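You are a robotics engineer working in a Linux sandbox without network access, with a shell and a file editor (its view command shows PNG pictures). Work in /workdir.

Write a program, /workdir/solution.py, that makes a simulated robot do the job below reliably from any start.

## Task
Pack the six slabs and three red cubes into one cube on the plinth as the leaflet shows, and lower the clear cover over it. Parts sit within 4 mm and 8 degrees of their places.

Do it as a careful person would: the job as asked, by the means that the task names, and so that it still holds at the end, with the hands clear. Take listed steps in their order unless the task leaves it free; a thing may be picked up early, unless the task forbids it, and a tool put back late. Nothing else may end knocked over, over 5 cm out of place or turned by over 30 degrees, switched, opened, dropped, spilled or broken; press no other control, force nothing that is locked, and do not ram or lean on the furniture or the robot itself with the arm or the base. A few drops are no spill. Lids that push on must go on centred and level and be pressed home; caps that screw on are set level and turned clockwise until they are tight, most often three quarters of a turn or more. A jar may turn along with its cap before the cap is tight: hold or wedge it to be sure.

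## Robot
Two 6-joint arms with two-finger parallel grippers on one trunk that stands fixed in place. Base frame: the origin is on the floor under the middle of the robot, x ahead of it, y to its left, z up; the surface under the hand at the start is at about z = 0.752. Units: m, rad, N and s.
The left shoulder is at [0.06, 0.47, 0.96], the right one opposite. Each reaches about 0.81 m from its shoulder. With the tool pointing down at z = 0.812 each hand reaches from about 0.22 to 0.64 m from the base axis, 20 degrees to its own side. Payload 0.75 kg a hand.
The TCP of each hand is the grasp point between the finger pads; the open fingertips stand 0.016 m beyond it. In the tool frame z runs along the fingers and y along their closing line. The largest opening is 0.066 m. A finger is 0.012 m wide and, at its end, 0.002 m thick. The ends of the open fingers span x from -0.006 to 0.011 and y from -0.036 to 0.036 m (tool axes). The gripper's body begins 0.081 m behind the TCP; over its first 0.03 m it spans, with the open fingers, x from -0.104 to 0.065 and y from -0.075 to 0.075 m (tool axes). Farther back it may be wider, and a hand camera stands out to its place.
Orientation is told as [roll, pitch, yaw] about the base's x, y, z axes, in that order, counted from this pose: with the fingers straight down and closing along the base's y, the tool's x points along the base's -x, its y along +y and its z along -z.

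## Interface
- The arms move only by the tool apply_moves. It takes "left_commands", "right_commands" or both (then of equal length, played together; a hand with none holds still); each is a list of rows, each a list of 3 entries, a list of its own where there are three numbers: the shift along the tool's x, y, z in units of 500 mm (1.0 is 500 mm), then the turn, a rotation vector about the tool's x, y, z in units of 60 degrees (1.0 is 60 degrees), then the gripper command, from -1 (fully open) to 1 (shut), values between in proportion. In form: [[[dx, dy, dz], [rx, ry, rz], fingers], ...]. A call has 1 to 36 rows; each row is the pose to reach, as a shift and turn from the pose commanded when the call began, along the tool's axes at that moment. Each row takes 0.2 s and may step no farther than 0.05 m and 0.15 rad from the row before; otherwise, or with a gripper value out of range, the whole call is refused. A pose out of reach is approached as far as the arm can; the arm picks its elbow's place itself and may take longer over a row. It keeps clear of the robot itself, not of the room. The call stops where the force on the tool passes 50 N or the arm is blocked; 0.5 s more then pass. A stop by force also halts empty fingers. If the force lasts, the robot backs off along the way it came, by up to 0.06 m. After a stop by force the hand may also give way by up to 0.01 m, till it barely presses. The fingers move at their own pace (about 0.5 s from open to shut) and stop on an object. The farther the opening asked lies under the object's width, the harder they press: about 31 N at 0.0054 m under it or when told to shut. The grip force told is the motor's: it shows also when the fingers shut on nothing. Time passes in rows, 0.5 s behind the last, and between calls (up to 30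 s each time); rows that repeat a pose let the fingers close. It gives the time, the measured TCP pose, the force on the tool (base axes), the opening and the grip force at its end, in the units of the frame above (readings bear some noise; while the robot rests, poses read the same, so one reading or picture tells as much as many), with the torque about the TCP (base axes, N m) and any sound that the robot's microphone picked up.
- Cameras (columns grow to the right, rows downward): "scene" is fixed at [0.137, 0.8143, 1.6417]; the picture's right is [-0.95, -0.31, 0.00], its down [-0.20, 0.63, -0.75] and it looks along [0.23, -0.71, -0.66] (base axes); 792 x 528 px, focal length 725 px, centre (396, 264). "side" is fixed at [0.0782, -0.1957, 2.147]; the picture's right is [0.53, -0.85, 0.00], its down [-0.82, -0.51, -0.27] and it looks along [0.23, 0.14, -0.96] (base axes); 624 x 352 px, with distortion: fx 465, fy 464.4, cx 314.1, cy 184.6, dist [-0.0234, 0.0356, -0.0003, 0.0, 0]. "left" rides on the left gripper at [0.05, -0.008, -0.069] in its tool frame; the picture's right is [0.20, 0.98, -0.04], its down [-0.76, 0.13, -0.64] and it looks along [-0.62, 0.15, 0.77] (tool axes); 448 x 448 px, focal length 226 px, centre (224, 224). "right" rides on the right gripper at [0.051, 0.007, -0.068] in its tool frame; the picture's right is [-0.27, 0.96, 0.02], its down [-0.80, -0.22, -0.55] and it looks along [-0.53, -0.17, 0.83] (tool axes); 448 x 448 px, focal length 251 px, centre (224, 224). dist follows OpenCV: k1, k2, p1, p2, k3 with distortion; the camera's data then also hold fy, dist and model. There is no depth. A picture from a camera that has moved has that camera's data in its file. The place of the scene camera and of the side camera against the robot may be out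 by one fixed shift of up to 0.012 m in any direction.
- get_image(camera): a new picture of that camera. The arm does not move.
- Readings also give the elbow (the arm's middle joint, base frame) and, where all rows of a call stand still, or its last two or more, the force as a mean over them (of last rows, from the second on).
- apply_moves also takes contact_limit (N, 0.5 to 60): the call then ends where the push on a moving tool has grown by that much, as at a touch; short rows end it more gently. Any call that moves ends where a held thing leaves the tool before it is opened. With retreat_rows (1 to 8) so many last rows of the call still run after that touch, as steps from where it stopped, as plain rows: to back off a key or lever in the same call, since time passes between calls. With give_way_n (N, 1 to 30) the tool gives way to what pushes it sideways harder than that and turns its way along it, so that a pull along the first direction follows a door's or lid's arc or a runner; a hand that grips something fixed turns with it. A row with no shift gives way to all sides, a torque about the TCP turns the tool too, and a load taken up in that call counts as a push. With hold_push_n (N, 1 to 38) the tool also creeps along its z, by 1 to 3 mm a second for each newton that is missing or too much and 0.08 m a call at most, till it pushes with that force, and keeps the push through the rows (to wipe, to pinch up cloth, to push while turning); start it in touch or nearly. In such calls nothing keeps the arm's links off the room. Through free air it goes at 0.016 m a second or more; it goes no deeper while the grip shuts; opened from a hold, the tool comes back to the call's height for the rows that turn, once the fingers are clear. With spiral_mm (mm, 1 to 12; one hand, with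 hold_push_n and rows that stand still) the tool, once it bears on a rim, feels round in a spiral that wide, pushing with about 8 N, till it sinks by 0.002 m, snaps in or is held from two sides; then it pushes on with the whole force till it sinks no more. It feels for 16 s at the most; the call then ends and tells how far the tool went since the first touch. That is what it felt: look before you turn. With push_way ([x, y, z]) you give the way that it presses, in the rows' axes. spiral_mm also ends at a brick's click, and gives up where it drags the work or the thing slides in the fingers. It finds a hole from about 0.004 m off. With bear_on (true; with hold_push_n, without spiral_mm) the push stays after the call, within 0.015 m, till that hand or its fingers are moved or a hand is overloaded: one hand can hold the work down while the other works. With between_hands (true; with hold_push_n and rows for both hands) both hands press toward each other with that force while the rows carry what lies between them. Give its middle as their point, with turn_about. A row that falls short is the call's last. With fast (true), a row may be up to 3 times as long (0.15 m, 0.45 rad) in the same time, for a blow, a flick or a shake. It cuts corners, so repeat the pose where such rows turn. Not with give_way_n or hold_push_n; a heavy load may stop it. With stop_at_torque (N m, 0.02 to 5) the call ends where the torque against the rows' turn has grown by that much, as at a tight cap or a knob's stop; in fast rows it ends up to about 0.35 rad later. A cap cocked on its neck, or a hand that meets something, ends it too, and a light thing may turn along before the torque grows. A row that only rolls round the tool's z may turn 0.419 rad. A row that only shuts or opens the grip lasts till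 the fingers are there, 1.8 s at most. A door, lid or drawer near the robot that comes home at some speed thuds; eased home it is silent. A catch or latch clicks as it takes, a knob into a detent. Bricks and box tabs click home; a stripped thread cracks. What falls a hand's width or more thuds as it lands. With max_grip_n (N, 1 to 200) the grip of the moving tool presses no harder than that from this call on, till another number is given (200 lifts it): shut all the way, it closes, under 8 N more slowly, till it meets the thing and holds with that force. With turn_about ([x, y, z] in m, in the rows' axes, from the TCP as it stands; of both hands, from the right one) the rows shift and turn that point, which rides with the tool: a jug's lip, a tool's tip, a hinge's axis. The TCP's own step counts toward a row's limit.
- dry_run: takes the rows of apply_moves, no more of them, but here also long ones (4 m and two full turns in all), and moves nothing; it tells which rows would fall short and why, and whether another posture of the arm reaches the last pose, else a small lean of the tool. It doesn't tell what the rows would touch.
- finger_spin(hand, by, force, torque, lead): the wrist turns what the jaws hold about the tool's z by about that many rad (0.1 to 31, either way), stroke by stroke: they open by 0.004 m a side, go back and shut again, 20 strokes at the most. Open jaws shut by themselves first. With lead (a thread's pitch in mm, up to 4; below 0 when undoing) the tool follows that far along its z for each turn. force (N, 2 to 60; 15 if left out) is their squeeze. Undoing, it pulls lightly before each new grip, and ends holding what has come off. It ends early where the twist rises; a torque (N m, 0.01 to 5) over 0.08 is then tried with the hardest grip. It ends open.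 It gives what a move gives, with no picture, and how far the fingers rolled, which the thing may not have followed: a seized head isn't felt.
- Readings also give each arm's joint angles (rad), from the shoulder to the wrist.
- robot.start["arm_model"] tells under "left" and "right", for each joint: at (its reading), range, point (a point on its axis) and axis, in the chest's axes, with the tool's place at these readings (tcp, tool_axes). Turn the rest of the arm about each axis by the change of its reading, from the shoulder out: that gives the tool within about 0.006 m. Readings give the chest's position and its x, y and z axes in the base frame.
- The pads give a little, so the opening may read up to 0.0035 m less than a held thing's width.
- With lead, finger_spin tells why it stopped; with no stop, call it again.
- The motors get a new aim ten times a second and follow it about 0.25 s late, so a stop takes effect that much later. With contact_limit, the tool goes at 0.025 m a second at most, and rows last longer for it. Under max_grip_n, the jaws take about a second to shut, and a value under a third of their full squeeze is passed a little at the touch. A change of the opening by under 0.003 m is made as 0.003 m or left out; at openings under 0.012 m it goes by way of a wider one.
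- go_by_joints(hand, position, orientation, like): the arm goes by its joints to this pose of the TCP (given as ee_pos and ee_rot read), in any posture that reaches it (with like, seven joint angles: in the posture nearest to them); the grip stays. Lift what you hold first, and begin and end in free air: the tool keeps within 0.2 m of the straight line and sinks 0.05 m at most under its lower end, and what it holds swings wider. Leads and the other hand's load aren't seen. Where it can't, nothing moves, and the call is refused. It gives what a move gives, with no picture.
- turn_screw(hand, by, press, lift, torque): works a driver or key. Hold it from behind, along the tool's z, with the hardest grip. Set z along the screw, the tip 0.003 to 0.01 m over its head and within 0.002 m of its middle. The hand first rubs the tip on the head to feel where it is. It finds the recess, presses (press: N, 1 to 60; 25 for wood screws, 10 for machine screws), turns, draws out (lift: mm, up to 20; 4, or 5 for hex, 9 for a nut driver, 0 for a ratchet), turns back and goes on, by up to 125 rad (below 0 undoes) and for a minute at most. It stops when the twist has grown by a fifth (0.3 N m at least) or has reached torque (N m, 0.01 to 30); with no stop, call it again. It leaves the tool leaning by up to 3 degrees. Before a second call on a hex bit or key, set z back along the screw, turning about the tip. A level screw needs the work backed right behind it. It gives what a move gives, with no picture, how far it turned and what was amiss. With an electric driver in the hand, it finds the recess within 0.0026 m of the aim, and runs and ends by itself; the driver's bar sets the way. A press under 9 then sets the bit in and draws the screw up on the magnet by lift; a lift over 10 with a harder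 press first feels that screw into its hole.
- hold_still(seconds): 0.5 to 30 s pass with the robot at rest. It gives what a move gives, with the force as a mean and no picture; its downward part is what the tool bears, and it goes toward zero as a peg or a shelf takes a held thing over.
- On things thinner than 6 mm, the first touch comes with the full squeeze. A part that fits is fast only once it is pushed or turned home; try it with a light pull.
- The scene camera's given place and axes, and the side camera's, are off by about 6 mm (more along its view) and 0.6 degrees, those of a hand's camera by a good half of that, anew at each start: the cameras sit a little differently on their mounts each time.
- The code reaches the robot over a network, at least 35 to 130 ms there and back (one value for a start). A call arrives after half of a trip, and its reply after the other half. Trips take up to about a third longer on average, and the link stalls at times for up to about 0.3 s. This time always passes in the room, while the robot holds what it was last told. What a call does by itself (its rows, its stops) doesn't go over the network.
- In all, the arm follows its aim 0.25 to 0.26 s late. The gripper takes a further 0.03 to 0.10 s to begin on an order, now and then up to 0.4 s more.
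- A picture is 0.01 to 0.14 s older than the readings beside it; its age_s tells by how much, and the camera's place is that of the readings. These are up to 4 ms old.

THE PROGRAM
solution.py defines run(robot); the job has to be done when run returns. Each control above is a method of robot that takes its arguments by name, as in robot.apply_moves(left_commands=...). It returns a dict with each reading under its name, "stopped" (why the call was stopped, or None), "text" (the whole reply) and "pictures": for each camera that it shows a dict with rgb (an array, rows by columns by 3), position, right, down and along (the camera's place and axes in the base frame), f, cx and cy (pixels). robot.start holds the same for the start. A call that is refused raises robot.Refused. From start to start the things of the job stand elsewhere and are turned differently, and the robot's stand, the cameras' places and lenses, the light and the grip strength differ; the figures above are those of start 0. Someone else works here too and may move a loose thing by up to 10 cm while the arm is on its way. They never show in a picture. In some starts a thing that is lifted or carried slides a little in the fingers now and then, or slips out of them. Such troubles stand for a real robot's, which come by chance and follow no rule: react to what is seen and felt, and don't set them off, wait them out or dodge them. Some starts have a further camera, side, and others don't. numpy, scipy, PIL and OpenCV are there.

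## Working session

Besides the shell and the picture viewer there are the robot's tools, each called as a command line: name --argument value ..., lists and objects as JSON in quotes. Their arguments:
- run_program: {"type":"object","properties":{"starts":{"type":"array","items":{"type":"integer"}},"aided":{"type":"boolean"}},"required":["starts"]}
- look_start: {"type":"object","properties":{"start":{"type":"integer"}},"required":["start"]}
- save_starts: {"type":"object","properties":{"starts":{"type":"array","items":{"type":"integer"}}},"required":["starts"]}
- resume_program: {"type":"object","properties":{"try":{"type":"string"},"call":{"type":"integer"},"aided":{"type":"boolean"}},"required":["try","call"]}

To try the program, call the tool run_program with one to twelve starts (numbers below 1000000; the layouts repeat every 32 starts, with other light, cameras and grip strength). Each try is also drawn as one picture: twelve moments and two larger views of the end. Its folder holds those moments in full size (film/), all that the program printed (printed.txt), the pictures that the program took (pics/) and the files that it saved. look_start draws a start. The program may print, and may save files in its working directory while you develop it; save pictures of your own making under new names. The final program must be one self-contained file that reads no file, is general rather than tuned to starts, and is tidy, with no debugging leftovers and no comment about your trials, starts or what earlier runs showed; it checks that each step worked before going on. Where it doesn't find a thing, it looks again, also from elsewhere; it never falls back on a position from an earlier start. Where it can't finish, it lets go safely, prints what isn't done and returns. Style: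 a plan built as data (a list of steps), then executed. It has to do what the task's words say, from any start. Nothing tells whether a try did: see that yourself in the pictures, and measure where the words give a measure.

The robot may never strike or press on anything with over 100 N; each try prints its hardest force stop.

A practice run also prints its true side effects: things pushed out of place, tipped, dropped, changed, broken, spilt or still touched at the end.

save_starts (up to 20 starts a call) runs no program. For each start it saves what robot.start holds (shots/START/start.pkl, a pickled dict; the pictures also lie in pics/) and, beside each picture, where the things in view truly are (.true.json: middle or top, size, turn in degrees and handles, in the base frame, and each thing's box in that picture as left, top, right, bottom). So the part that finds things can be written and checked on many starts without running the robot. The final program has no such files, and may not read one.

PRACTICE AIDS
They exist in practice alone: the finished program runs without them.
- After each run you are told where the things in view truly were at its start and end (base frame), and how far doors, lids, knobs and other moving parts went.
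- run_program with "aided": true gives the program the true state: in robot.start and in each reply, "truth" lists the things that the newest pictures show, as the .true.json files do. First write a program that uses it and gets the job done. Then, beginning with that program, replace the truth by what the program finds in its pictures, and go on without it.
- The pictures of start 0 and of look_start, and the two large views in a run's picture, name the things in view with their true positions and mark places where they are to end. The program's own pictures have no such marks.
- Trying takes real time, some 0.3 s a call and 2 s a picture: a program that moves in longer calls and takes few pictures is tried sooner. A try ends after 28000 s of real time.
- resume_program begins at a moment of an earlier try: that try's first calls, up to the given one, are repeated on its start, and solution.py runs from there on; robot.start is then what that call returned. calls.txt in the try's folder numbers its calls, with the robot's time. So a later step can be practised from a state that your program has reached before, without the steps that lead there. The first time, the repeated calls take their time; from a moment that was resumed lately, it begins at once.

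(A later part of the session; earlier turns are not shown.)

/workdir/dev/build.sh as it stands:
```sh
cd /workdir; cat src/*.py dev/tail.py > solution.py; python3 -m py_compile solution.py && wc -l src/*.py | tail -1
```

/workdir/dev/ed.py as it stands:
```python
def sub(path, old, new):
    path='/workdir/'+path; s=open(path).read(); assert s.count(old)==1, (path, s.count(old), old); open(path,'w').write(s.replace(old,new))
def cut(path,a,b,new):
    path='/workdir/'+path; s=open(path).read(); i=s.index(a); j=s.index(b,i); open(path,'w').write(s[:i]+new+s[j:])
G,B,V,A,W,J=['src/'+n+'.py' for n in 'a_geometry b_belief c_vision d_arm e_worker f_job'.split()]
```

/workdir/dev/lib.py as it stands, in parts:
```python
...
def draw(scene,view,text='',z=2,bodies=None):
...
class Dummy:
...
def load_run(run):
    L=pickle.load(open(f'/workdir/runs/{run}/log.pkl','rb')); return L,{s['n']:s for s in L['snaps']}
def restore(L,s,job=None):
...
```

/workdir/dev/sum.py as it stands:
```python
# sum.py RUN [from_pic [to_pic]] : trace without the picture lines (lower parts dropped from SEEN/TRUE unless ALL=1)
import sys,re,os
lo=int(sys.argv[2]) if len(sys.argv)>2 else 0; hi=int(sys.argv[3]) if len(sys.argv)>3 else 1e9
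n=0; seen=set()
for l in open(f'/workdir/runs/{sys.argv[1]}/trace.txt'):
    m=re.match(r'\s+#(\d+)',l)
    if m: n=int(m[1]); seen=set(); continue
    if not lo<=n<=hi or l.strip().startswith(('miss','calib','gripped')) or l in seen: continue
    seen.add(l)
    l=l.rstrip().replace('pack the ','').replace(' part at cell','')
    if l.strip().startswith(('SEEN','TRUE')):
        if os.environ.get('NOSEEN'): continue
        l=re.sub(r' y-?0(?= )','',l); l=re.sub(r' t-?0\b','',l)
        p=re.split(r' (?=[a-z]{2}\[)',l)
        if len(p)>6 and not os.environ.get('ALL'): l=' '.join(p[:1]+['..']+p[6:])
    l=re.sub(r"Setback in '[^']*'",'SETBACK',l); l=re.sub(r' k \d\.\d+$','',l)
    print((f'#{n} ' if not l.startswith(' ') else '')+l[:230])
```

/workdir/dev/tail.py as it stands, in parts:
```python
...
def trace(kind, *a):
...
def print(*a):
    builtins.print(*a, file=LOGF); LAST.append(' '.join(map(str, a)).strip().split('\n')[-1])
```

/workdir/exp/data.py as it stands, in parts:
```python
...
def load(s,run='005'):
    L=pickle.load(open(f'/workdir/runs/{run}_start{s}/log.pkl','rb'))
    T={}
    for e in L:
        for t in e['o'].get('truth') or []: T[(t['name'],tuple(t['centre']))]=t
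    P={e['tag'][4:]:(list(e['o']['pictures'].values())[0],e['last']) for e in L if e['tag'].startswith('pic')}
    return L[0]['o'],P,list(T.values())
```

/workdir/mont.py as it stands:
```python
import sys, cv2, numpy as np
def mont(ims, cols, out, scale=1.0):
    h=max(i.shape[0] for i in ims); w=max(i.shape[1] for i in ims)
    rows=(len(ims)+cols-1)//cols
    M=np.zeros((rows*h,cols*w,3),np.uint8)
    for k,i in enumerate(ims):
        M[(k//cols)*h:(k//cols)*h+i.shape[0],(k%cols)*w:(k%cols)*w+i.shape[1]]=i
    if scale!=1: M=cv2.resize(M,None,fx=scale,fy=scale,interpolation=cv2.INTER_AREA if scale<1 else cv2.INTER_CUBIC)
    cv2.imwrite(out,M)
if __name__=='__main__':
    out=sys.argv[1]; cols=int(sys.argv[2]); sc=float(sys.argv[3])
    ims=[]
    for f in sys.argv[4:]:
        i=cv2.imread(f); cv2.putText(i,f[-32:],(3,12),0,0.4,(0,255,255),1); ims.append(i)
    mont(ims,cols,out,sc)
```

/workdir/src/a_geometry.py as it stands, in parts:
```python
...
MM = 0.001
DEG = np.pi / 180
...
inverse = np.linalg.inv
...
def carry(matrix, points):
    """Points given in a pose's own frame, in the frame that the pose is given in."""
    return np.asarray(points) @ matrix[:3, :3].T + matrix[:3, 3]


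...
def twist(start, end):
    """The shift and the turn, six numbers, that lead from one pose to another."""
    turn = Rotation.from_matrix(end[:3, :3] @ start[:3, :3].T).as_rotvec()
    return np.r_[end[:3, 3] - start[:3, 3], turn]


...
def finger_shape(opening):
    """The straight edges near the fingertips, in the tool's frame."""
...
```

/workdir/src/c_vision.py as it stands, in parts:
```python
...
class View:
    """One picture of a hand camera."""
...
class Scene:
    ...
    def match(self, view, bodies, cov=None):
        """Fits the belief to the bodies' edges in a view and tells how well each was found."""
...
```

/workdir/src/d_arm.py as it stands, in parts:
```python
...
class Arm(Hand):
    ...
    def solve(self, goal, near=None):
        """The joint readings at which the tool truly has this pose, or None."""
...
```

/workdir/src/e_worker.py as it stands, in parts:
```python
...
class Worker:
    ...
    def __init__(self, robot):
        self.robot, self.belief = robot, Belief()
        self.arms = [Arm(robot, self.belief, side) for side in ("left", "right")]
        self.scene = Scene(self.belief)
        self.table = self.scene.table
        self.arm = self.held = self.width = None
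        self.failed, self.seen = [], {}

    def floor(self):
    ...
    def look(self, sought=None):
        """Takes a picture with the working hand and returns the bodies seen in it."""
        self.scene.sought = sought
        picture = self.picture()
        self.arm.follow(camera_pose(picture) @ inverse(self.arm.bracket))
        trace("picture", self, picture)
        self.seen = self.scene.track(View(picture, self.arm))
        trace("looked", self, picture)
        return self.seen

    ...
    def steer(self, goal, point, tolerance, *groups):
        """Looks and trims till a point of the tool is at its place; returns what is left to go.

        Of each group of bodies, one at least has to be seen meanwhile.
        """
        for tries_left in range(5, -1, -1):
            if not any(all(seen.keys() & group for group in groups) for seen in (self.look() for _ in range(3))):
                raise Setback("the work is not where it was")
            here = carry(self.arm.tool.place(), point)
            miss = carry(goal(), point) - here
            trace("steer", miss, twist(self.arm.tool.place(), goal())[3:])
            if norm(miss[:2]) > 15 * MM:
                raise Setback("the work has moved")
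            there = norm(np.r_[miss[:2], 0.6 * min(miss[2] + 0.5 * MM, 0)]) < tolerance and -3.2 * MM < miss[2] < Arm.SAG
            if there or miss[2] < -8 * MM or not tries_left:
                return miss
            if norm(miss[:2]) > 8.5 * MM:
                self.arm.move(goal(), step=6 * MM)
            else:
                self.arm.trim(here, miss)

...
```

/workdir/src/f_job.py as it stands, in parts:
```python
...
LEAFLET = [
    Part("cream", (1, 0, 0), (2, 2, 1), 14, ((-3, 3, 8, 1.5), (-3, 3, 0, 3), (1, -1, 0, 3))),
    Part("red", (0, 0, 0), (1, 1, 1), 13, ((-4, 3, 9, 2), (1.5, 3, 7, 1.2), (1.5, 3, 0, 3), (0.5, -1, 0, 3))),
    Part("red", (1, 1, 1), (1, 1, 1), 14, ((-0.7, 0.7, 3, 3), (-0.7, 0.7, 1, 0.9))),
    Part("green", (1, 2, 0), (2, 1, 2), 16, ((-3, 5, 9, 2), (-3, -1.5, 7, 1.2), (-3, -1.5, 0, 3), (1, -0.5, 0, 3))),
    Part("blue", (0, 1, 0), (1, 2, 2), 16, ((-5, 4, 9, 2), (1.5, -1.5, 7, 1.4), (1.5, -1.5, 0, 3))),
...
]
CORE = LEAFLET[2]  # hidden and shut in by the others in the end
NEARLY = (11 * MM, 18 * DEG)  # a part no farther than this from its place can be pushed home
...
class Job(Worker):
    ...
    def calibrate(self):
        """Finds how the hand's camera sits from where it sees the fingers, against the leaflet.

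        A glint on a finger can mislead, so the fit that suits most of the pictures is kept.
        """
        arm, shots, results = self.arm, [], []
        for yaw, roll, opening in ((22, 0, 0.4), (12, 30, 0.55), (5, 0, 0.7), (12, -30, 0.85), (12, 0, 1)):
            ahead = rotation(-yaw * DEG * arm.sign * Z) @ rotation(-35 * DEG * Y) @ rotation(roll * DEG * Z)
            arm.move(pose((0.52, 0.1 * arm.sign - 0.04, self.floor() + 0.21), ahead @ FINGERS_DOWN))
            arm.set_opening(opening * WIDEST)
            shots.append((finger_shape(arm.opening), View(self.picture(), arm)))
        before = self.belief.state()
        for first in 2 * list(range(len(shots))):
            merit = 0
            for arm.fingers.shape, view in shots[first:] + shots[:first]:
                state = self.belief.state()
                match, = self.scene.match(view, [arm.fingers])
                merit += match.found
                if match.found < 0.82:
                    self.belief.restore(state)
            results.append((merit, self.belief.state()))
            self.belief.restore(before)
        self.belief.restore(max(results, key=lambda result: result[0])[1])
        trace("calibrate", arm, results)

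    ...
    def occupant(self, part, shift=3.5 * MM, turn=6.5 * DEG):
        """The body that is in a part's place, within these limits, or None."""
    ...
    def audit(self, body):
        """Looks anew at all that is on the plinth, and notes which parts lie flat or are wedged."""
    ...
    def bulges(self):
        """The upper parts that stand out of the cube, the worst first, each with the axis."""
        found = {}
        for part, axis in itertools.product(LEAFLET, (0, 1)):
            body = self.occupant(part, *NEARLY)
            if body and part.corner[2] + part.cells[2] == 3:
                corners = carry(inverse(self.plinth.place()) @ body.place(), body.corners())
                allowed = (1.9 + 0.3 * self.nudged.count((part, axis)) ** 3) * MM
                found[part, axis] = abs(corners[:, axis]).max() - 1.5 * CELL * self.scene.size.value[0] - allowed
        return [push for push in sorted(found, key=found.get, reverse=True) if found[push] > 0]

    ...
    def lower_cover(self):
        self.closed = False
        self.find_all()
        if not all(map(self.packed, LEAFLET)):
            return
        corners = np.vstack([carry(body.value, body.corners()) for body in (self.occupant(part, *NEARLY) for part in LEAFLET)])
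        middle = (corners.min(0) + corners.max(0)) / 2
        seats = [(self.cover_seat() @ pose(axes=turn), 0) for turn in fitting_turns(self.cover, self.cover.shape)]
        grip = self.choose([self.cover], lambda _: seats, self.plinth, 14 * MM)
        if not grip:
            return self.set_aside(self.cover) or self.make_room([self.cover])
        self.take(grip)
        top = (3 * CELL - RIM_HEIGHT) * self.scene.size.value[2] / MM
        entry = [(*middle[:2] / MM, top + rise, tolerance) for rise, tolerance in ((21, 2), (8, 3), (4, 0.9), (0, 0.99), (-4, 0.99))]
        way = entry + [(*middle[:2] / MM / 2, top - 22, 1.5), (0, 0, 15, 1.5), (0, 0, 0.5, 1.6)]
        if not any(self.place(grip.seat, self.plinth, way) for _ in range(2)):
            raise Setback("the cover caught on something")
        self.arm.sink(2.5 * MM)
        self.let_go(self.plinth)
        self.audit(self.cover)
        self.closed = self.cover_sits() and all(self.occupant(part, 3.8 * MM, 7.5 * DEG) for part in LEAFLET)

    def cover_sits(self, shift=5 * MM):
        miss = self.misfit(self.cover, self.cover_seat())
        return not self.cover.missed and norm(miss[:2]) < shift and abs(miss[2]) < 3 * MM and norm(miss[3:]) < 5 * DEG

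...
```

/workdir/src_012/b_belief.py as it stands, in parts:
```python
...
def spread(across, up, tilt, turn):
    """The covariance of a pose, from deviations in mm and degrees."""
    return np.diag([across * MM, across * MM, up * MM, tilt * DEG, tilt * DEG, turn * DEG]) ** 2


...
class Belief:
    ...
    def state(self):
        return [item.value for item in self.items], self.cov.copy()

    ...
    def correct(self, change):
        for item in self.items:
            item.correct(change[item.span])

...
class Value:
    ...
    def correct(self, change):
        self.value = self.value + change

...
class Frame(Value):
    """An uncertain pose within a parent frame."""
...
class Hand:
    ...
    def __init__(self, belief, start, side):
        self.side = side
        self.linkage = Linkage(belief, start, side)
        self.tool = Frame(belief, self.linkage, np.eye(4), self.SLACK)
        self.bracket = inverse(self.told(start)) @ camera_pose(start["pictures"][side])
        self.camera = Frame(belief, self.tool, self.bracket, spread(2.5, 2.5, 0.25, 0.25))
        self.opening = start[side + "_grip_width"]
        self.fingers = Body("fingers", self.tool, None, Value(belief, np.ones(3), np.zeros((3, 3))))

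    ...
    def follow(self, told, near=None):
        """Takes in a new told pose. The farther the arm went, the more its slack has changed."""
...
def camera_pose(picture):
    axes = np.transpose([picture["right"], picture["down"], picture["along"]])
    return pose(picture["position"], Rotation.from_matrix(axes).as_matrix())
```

```bash
cd /workdir/dev && cat > t_cal.py <<'E'
from lib import *
import json
def cal_pics(run,side):
    fs=sorted(glob.glob(f'/workdir/runs/{run}/pics/*_{side}.png'))[1:6]
    return [dict(json.load(open(f[:-3]+'json')),rgb=cv2.imread(f)[...,::-1]) for f in fs]
if __name__=='__main__':
    ims=[]; run,side=sys.argv[1:3]
    L,S=load_run(run); job=restore(L,S[8]); arm=job.arms[side=='right']
    for p,o in zip(cal_pics(run,side),(.4,.55,.7,.85,1)):
        arm.opening=o*.066; arm.follow(camera_pose(p)@inverse(arm.bracket), arm.solve(camera_pose(p)@inverse(arm.bracket))); arm.fingers.shape=finger_shape(o*.066)
        v=View(p,arm); ims.append(draw(job.scene,v,run,2,[arm.fingers])[300:750]); st=job.belief.state(); m,=job.scene.match(v,[arm.fingers]); print(m,twist(arm.bracket,arm.camera.value)*1e3); job.belief.restore(st)
    mont([ims[0],ims[2],ims[3],ims[4]],2,'/workdir/tmp/a.png',.8)
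E
OPENBLAS_NUM_THREADS=1 python3 t_cal.py 013_start3 right
```

```text
Match(share=np.float64(1.0), found=np.float64(0.6959139328736526), edges=np.int64(4)) [ 2.677  0.471 -3.256  2.782 -1.431 -1.814]
Match(share=np.float64(1.0), found=np.float64(0.8639048887698939), edges=np.int64(5)) [ 2.763  0.434 -3.334  2.591 -1.697 -2.309]
Match(share=np.float64(1.0), found=np.float64(0.9147748291492462), edges=np.int64(5)) [ 2.837  0.336 -3.503  1.829 -1.778 -2.606]
Match(share=np.float64(1.0), found=np.float64(0.8241940713840339), edges=np.int64(5)) [ 2.734  0.334 -3.318  2.372 -1.253 -2.312]
Match(share=np.float64(1.0), found=np.float64(0.7231370644135908), edges=np.int64(4)) [ 2.754  0.463 -3.403  2.828 -1.365 -1.022]
```

View /workdir/tmp/a.png

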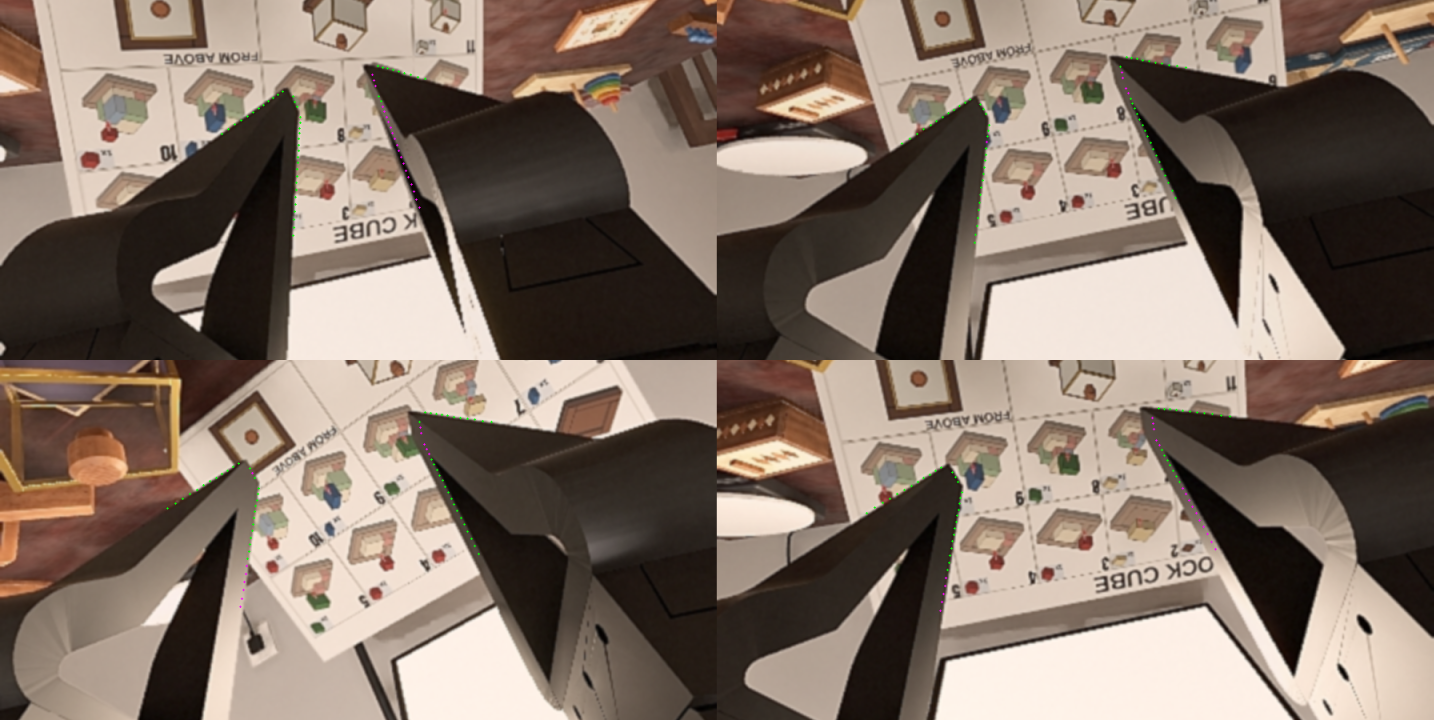

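```bash
cd /workdir/dev && cat > t_cal2.py <<'E'
from lib import *
from t_cal import cal_pics
from scipy.optimize import least_squares
OP=np.array((.4,.55,.7,.85,1))*.066
def prep(run,side):
    L,S=load_run(run); job=restore(L,S[8]); arm=job.arms[side=='right']; old=twist(arm.bracket,arm.camera.value)*1e3
    job=Job(Dummy(L['start'])); arm=job.arms[side=='right']; job.arm=arm
    return job,arm,old,[View(p,arm) for p in cal_pics(run,side)]
def fit(job,arm,views,bias):
    shots=[(finger_shape(o+bias),v) for o,v in zip(OP,views)]; before=job.belief.state(); results=[]
    for first in range(5):
        merit=[]
        for arm.fingers.shape,view in shots[first:]+shots[:first]:
            state=job.belief.state(); m,=job.scene.match(view,[arm.fingers]); merit.append(m.found)
            if m.found<.82: job.belief.restore(state)
        results.append((np.mean(merit),twist(arm.bracket,arm.camera.value)*1e3)); job.belief.restore(before)
    return max(results,key=lambda r:r[0])
if __name__=='__main__':
  for run in sys.argv[1:]:
    for side in('left','right'):
        job,arm,old,views=prep(run,side)
        print(run,side[0],old[:3].round(1),*['| %.1f: %.2f %s'%(b,r[0],r[1][:3].round(1)) for b in(-2,-1,0,1) for r in[fit(job,arm,views,b*MM)]],flush=True)
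E
export OPENBLAS_NUM_THREADS=1; python3 t_cal2.py 013_start{3,4,7} > ../tmp/o1 & python3 t_cal2.py 013_start{11,13} 012_start5 > ../tmp/o2; wait; cat ../tmp/o1 ../tmp/o2
```

```text
013_start3 l [-0.9  1.  -1.6] | -2.0: 0.89 [-2.7  1.8  2.2] | -1.0: 0.90 [-1.6  1.2  0. ] | 0.0: 0.90 [-0.8  0.8 -1.7] | 1.0: 0.92 [ 0.1  0.5 -3.4]
013_start3 r [ 2.7  0.4 -3.3] | -2.0: 0.92 [ 2.9  1.8 -5.7] | -1.0: 0.90 [ 3.8  2.1 -7.7] | 0.0: 0.81 [ 2.9  0.5 -3.9] | 1.0: 0.80 [ 3.9  0.8 -6. ]
013_start4 l [-4.4  1.6 -0.5] | -2.0: 0.92 [-6.1  2.5  3.1] | -1.0: 0.93 [-5.1  1.9  1. ] | 0.0: 0.93 [-4.3  1.4 -0.7] | 1.0: 0.92 [-3.4  1.2 -2.5]
013_start4 r [0.3 1.9 2.5] | -2.0: 0.87 [-1.3  0.7  6. ] | -1.0: 0.90 [-0.4  1.5  4.1] | 0.0: 0.89 [0.5 2.  2.2] | 1.0: 0.89 [1.3 2.3 0.5]
013_start7 l [ 1.7 -2.  -5.5] | -2.0: 0.91 [-0.  -1.5 -2.1] | -1.0: 0.89 [ 0.9 -1.7 -3.9] | 0.0: 0.88 [ 1.9 -2.  -5.6] | 1.0: 0.89 [ 2.8 -2.3 -7.4]
013_start7 r [-1.5  1.   2.8] | -2.0: 0.87 [-3.   0.5  5.8] | -1.0: 0.87 [-2.2  0.7  4.1] | 0.0: 0.87 [-1.3  1.   2.4] | 1.0: 0.87 [-0.1  1.5 -0.4]
013_start11 l [ 1.9 -0.3 -1.1] | -2.0: 0.93 [0.1 0.3 2.2] | -1.0: 0.94 [ 1.1 -0.1  0.4] | 0.0: 0.94 [ 2.  -0.5 -1.3] | 1.0: 0.92 [ 3.  -0.9 -3. ]
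013_start11 r [-0.4 -1.4 -2.6] | -2.0: 0.93 [-2.3 -2.1  1.1] | -1.0: 0.93 [-1.3 -1.7 -0.9] | 0.0: 0.93 [-0.3 -1.3 -2.7] | 1.0: 0.93 [ 0.7 -0.9 -4.7]
013_start13 l [-2.9  3.1 -4.3] | -2.0: 0.91 [-4.4  3.4 -1. ] | -1.0: 0.92 [-3.6  3.3 -2.7] | 0.0: 0.92 [-2.8  3.  -4.5] | 1.0: 0.93 [-2.   2.7 -6.1]
013_start13 r [-3.2  3.   2.7] | -2.0: 0.88 [-4.5  2.3  5.7] | -1.0: 0.91 [-3.8  2.6  4.2] | 0.0: 0.91 [-3.1  3.1  2.5] | 1.0: 0.92 [-2.4  3.4  0.8]
012_start5 l [ 5.   0.1 -5.2] | -2.0: 0.90 [ 3.3  0.6 -2. ] | -1.0: 0.93 [ 4.3  0.3 -3.8] | 0.0: 0.91 [ 5.2  0.  -5.5] | 1.0: 0.94 [ 6.1 -0.4 -7.1]
012_start5 r [-3.6  2.2 -1.3] | -2.0: 0.93 [-5.   1.5  1.6] | -1.0: 0.93 [-4.3  1.9  0.1] | 0.0: 0.95 [-3.4  2.2 -1.6] | 1.0: 0.93 [-2.6  2.6 -3.3]
```

```bash
cd /workdir/dev && python3 - <<'E'
from ed import *
sub(B,'''        self.camera = Frame(belief, self.tool, self.bracket, spread(2.5, 2.5, 0.25, 0.25))
''','''        self.depthwise = np.r_[self.bracket[:3, 2] * 4.5 * MM, 0, 0, 0]
        self.camera = Frame(belief, self.tool, self.bracket,
                            spread(2.5, 2.5, 0.25, 0.25) + np.outer(self.depthwise, self.depthwise))
''')
sub(J,'''        for first in 2 * list(range(len(shots))):
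            merit = 0
''','''        for first, depth in itertools.product(range(len(shots)), (-2, -1, 0, 1, 2)):
            arm.camera.correct(depth * arm.depthwise)
            merit = 0
''')
E
sed -i 's/    for first in range(5):/    for first,d in itertools.product(range(5),(-2,-1,0,1,2)):\n        arm.camera.correct(d*arm.depthwise)/; s/for b in(-2,-1,0,1)/for b in(0,)/' t_cal2.py
export OPENBLAS_NUM_THREADS=1; time python3 t_cal2.py 013_start{3,4,7,15} 012_start{1,8} > ../tmp/o1 & python3 t_cal2.py 013_start{11,13} 012_start{5,10,14} > ../tmp/o2; wait; cat ../tmp/o1 ../tmp/o2; cd ..;  for r in runs/01[0123]_start*; do grep -B4 "SEEN.* co\[" $r/trace.txt | grep "^   #" | head -3 | sed 's/|.*//; s/c[0-9]* [lr] k1.//; s/bo[0-9/]*//g; s/  */ /g' | tr '\n' ';'; echo; done | grep .
```

```text
013_start3 l [-0.9  1.  -1.6] | 0.0: 0.92 [-0.8  0.8 -1.7]
013_start3 r [ 2.7  0.4 -3.3] | 0.0: 0.90 [ 4.8  2.3 -9.8]
013_start4 l [-4.4  1.6 -0.5] | 0.0: 0.93 [-4.3  1.4 -0.7]
013_start4 r [0.3 1.9 2.5] | 0.0: 0.90 [0.4 2.  2.3]
013_start7 l [ 1.7 -2.  -5.5] | 0.0: 0.91 [ 1.9 -2.  -5.7]
013_start7 r [-1.5  1.   2.8] | 0.0: 0.88 [-1.4  1.   2.6]
013_start15 l [ 2.9 -4.1 -1.3] | 0.0: 0.90 [ 3.2 -4.3 -1.6]
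013_start15 r [ 2.3  0.9 -2. ] | 0.0: 0.91 [ 2.5  1.1 -2.2]
012_start1 l [-1.4  2.   1.5] | 0.0: 0.92 [-1.3  1.9  1.3]
012_start1 r [-0.2 -0.4  5.3] | 0.0: 0.94 [-0.  -0.2  5.1]
012_start8 l [0.6 0.  3. ] | 0.0: 0.89 [ 0.7 -0.1  3. ]
012_start8 r [ 0.5  3.8 -0.7] | 0.0: 0.90 [ 0.5  3.9 -0.9]
013_start11 l [ 1.9 -0.3 -1.1] | 0.0: 0.94 [ 2.  -0.5 -1.3]
013_start11 r [-0.4 -1.4 -2.6] | 0.0: 0.93 [-0.3 -1.3 -2.8]
013_start13 l [-2.9  3.1 -4.3] | 0.0: 0.93 [-2.8  3.  -4.5]
013_start13 r [-3.2  3.   2.7] | 0.0: 0.91 [-3.1  3.   2.5]
012_start5 l [ 5.   0.1 -5.2] | 0.0: 0.91 [ 5.3 -0.  -5.6]
012_start5 r [-3.6  2.2 -1.3] | 0.0: 0.95 [-3.4  2.2 -1.6]
012_start10 l [ 0.7  0.4 -3.5] | 0.0: 0.95 [ 0.9  0.4 -3.9]
012_start10 r [ 4.   2.1 -1. ] | 0.0: 0.94 [ 4.3  2.1 -1.5]
012_start14 l [ 1.2  1.8 -0.6] | 0.0: 0.91 [ 1.3  1.7 -0.8]
012_start14 r [ 2.1  3.  -5.7] | 0.0: 0.86 [ 2.2  3.1 -6. ]
 #216 bl7/9 gr5/9 co5/9 cr7/7 re8/9 ; #217 bl4/9 gr8/9 pl1/8 co6/9 cr6/9 re4/9 ; #218 bl4/9 gr7/9 pl1/9 co7/9 cr6/9 re1/9 ;
 #234 bl5/9 gr4/9 pl1/9 co7/9 cr7/8 re10/9 ; #235 bl4/9 gr5/9 pl1/9 co6/9 cr7/7 re6/9 ; #236 bl5/9 gr9/9 pl3/9 co7/9 cr7/7 re3/9 ;
 #225 bl10/9 gr5/9 pl1/9 co6/9 cr6/9 re9/9 ; #226 bl7/6 gr10/6 pl1/9 co5/9 cr7/9 re6/9 ; #227 bl5/9 gr10/5 pl3/9 co5/9 cr6/8 re4/9 ;
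 #217 bl5/9 gr8/7 pl1/9 co6/8 cr6/9 re5/9 ; #218 bl4/9 gr7/9 pl3/8 co7/9 cr4/9 re3/9 ; #219 bl4/9 gr6/9 pl1/9 co6/9 cr5/9 re2/9 ;
 #286 bl5/9 gr5/8 co5/9 cr7/7 re9/9 ; #287 bl4/9 gr5/9 pl1/9 co6/9 cr3/9 re4/9 ; #288 bl3/9 gr4/9 pl2/7 co7/9 cr3/9 ;
 #247 bl7/9 gr5/9 co5/9 cr6/6 re9/9 ; #248 bl4/9 gr7/8 pl1/9 co6/9 cr7/9 re5/9 ; #249 bl4/9 gr8/6 pl2/9 co7/9 cr6/9 re3/9 ;
 #194 bl8/9 gr7/7 pl1/9 co6/9 cr6/9 re6/9 ; #195 bl4/9 gr7/9 pl0/9 co6/9 cr6/9 re4/7 ; #196 bl5/9 gr8/9 pl2/9 co7/9 cr5/9 re3/9 ;
 #210 bl7/9 gr8/9 pl1/9 co6/9 cr6/9 re6/9 ; #211 bl4/9 gr8/8 pl3/9 co7/9 cr6/8 re4/8 ; #212 bl3/9 gr4/7 pl2/9 co6/9 cr3/9 re5/9 ;
 #174 bl7/9 gr5/9 pl0/0 co6/8 cr6/6 re9/9 ; #175 bl4/9 gr5/7 pl2/2 co5/9 cr7/7 re6/9 ; #176 bl3/9 gr5/8 pl1/3 co6/8 cr3/9 re3/9 ;
 #271 bl7/9 gr5/9 co5/9 cr7/7 re9/9 ; #272 bl4/9 gr7/8 pl1/9 co6/9 cr4/9 re5/9 ; #273 bl4/9 gr7/9 pl2/7 co7/9 cr4/9 re3/9 ;
 #228 bl8/6 gr7/9 co5/9 cr6/9 re8/9 ; #229 bl5/8 gr8/9 pl2/9 co6/9 cr6/9 re4/9 ; #230 bl4/9 gr7/9 pl1/9 co6/8 cr7/9 re5/8 ;
 #236 bl5/8 gr7/9 co5/9 cr7/8 re8/9 ; #237 bl4/9 gr7/6 pl1/7 co6/9 cr4/9 re4/9 ; #238 bl3/9 gr5/6 pl2/9 co7/9 cr3/9 ;
 #176 bl10/9 gr6/9 pl1/9 co5/9 cr6/9 re8/6 ; #177 bl6/8 gr8/9 pl1/9 co6/9 cr6/9 re5/8 ; #178 bl5/9 gr8/8 pl3/9 co7/9 cr6/9 re4/9 ;
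 #219 bl8/7 gr5/9 pl1/9 co6/7 cr6/7 re10/8 ; #220 bl4/9 gr5/9 pl3/9 co6/7 cr7/4 re7/9 ; #221 bl5/8 gr8/9 pl1/9 co6/8 cr7/4 re5/8 ;
 #182 bl4/9 gr5/9 pl0/8 co6/9 cr7/9 re5/9 ; #183 bl4/9 gr7/8 pl2/7 co7/9 cr5/9 re3/9 ; #184 bl8/6 gr8/8 pl2/9 co7/8 cr5/9 re7/9 ;
 #231 bl4/8 gr7/6 pl1/9 co6/8 cr7/8 re6/9 ; #232 bl5/5 gr10/7 pl3/8 co7/8 cr5/9 re4/9 ; #233 bl8/8 gr10/5 pl1/9 co6/8 cr6/9 re6/9 ;
 #216 bl8/8 gr6/9 pl1/9 co6/9 cr6/9 re10/9 ; #217 bl8/7 gr9/6 pl1/0 co6/9 cr7/9 re6/9 ; #218 bl5/9 gr9/6 pl1/1 co6/8 cr6/9 re5/7 ;
real	0m52.407s
user	0m51.066s
sys	0m0.855s
grep: runs/011_start1/trace.txt: No such file or directory
```

```bash
cd /workdir/dev && python3 - <<'E'
from ed import *
sub(W,'''        self.failed, self.seen = [], {}
''','''        self.failed, self.seen, self.sighted = [], {}, set()
''')
sub(W,'''        trace("looked", self, picture)
''','''        self.sighted.update(self.seen)
        trace("looked", self, picture)
''')
sub(J,'''        self.audit(self.cover)
        self.closed = self.cover_sits() and all(self.occupant(part, 3.8 * MM, 7.5 * DEG) for part in LEAFLET)
''','''        self.sighted.clear()
        self.audit(self.cover)
        for part in UPPER:
            parts[part].missed += 2 * (parts[part] not in self.sighted)
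        self.closed = self.cover_sits() and all(map(self.packed, LEAFLET))
''')
sub(J,'''        corners = np.vstack([carry(body.value, body.corners()) for body in (self.occupant(part, *NEARLY) for part in LEAFLET)])
''','''        parts = {part: self.occupant(part, *NEARLY) for part in LEAFLET}
        corners = np.vstack([carry(body.value, body.corners()) for body in parts.values()])
''')
sub(J,'''CORE = LEAFLET''','''UPPER = [part for part in LEAFLET if part.corner[2] + part.cells[2] == 3]
CORE = LEAFLET''')
sub(J,'''        for part, axis in itertools.product(LEAFLET, (0, 1)):
            body = self.occupant(part, *NEARLY)
            if body and part.corner[2] + part.cells[2] == 3:
''','''        for part, axis in itertools.product(UPPER, (0, 1)):
            if body := self.occupant(part, *NEARLY):
''')
sub(W,'''        for tries_left in range(5, -1, -1):
            if not any(all(seen''','''        blocked = 0
        for tries_left in range(5, -1, -1):
            if not any(all(seen''')
sub(W,'''            if there or miss[2] < -8 * MM or not tries_left:
''','''            blocked = blocked + 1 if miss[2] < -3.2 * MM else 0
            if there or miss[2] < -8 * MM or blocked == 3 or not tries_left:
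''')
E
cd ..; bash dev/build.sh
cat > dev/brief.sh <<'E'
cd /workdir; NOSEEN=1 python3 dev/sum.py $1 ${2:-0} ${3:-999} | grep -v -e "  grip" -e route -e "no grip" -e "  stopped" -e '^    ' -e '^  File' | sed 's/ call [0-9]*//; s/STEP //; s/ the plinth back to where it stood//; s/ the cover over the cube//; s/ the plinth into reach//; s/ the things of the job//; s/ up the cube//; s/, //g; s/\] \[.*/]/; s/  */ /g' | cut -c1-64 | uniq | tr '\n' ';' | cut -c1-1300; echo
E
```

```text
 1740 total
```

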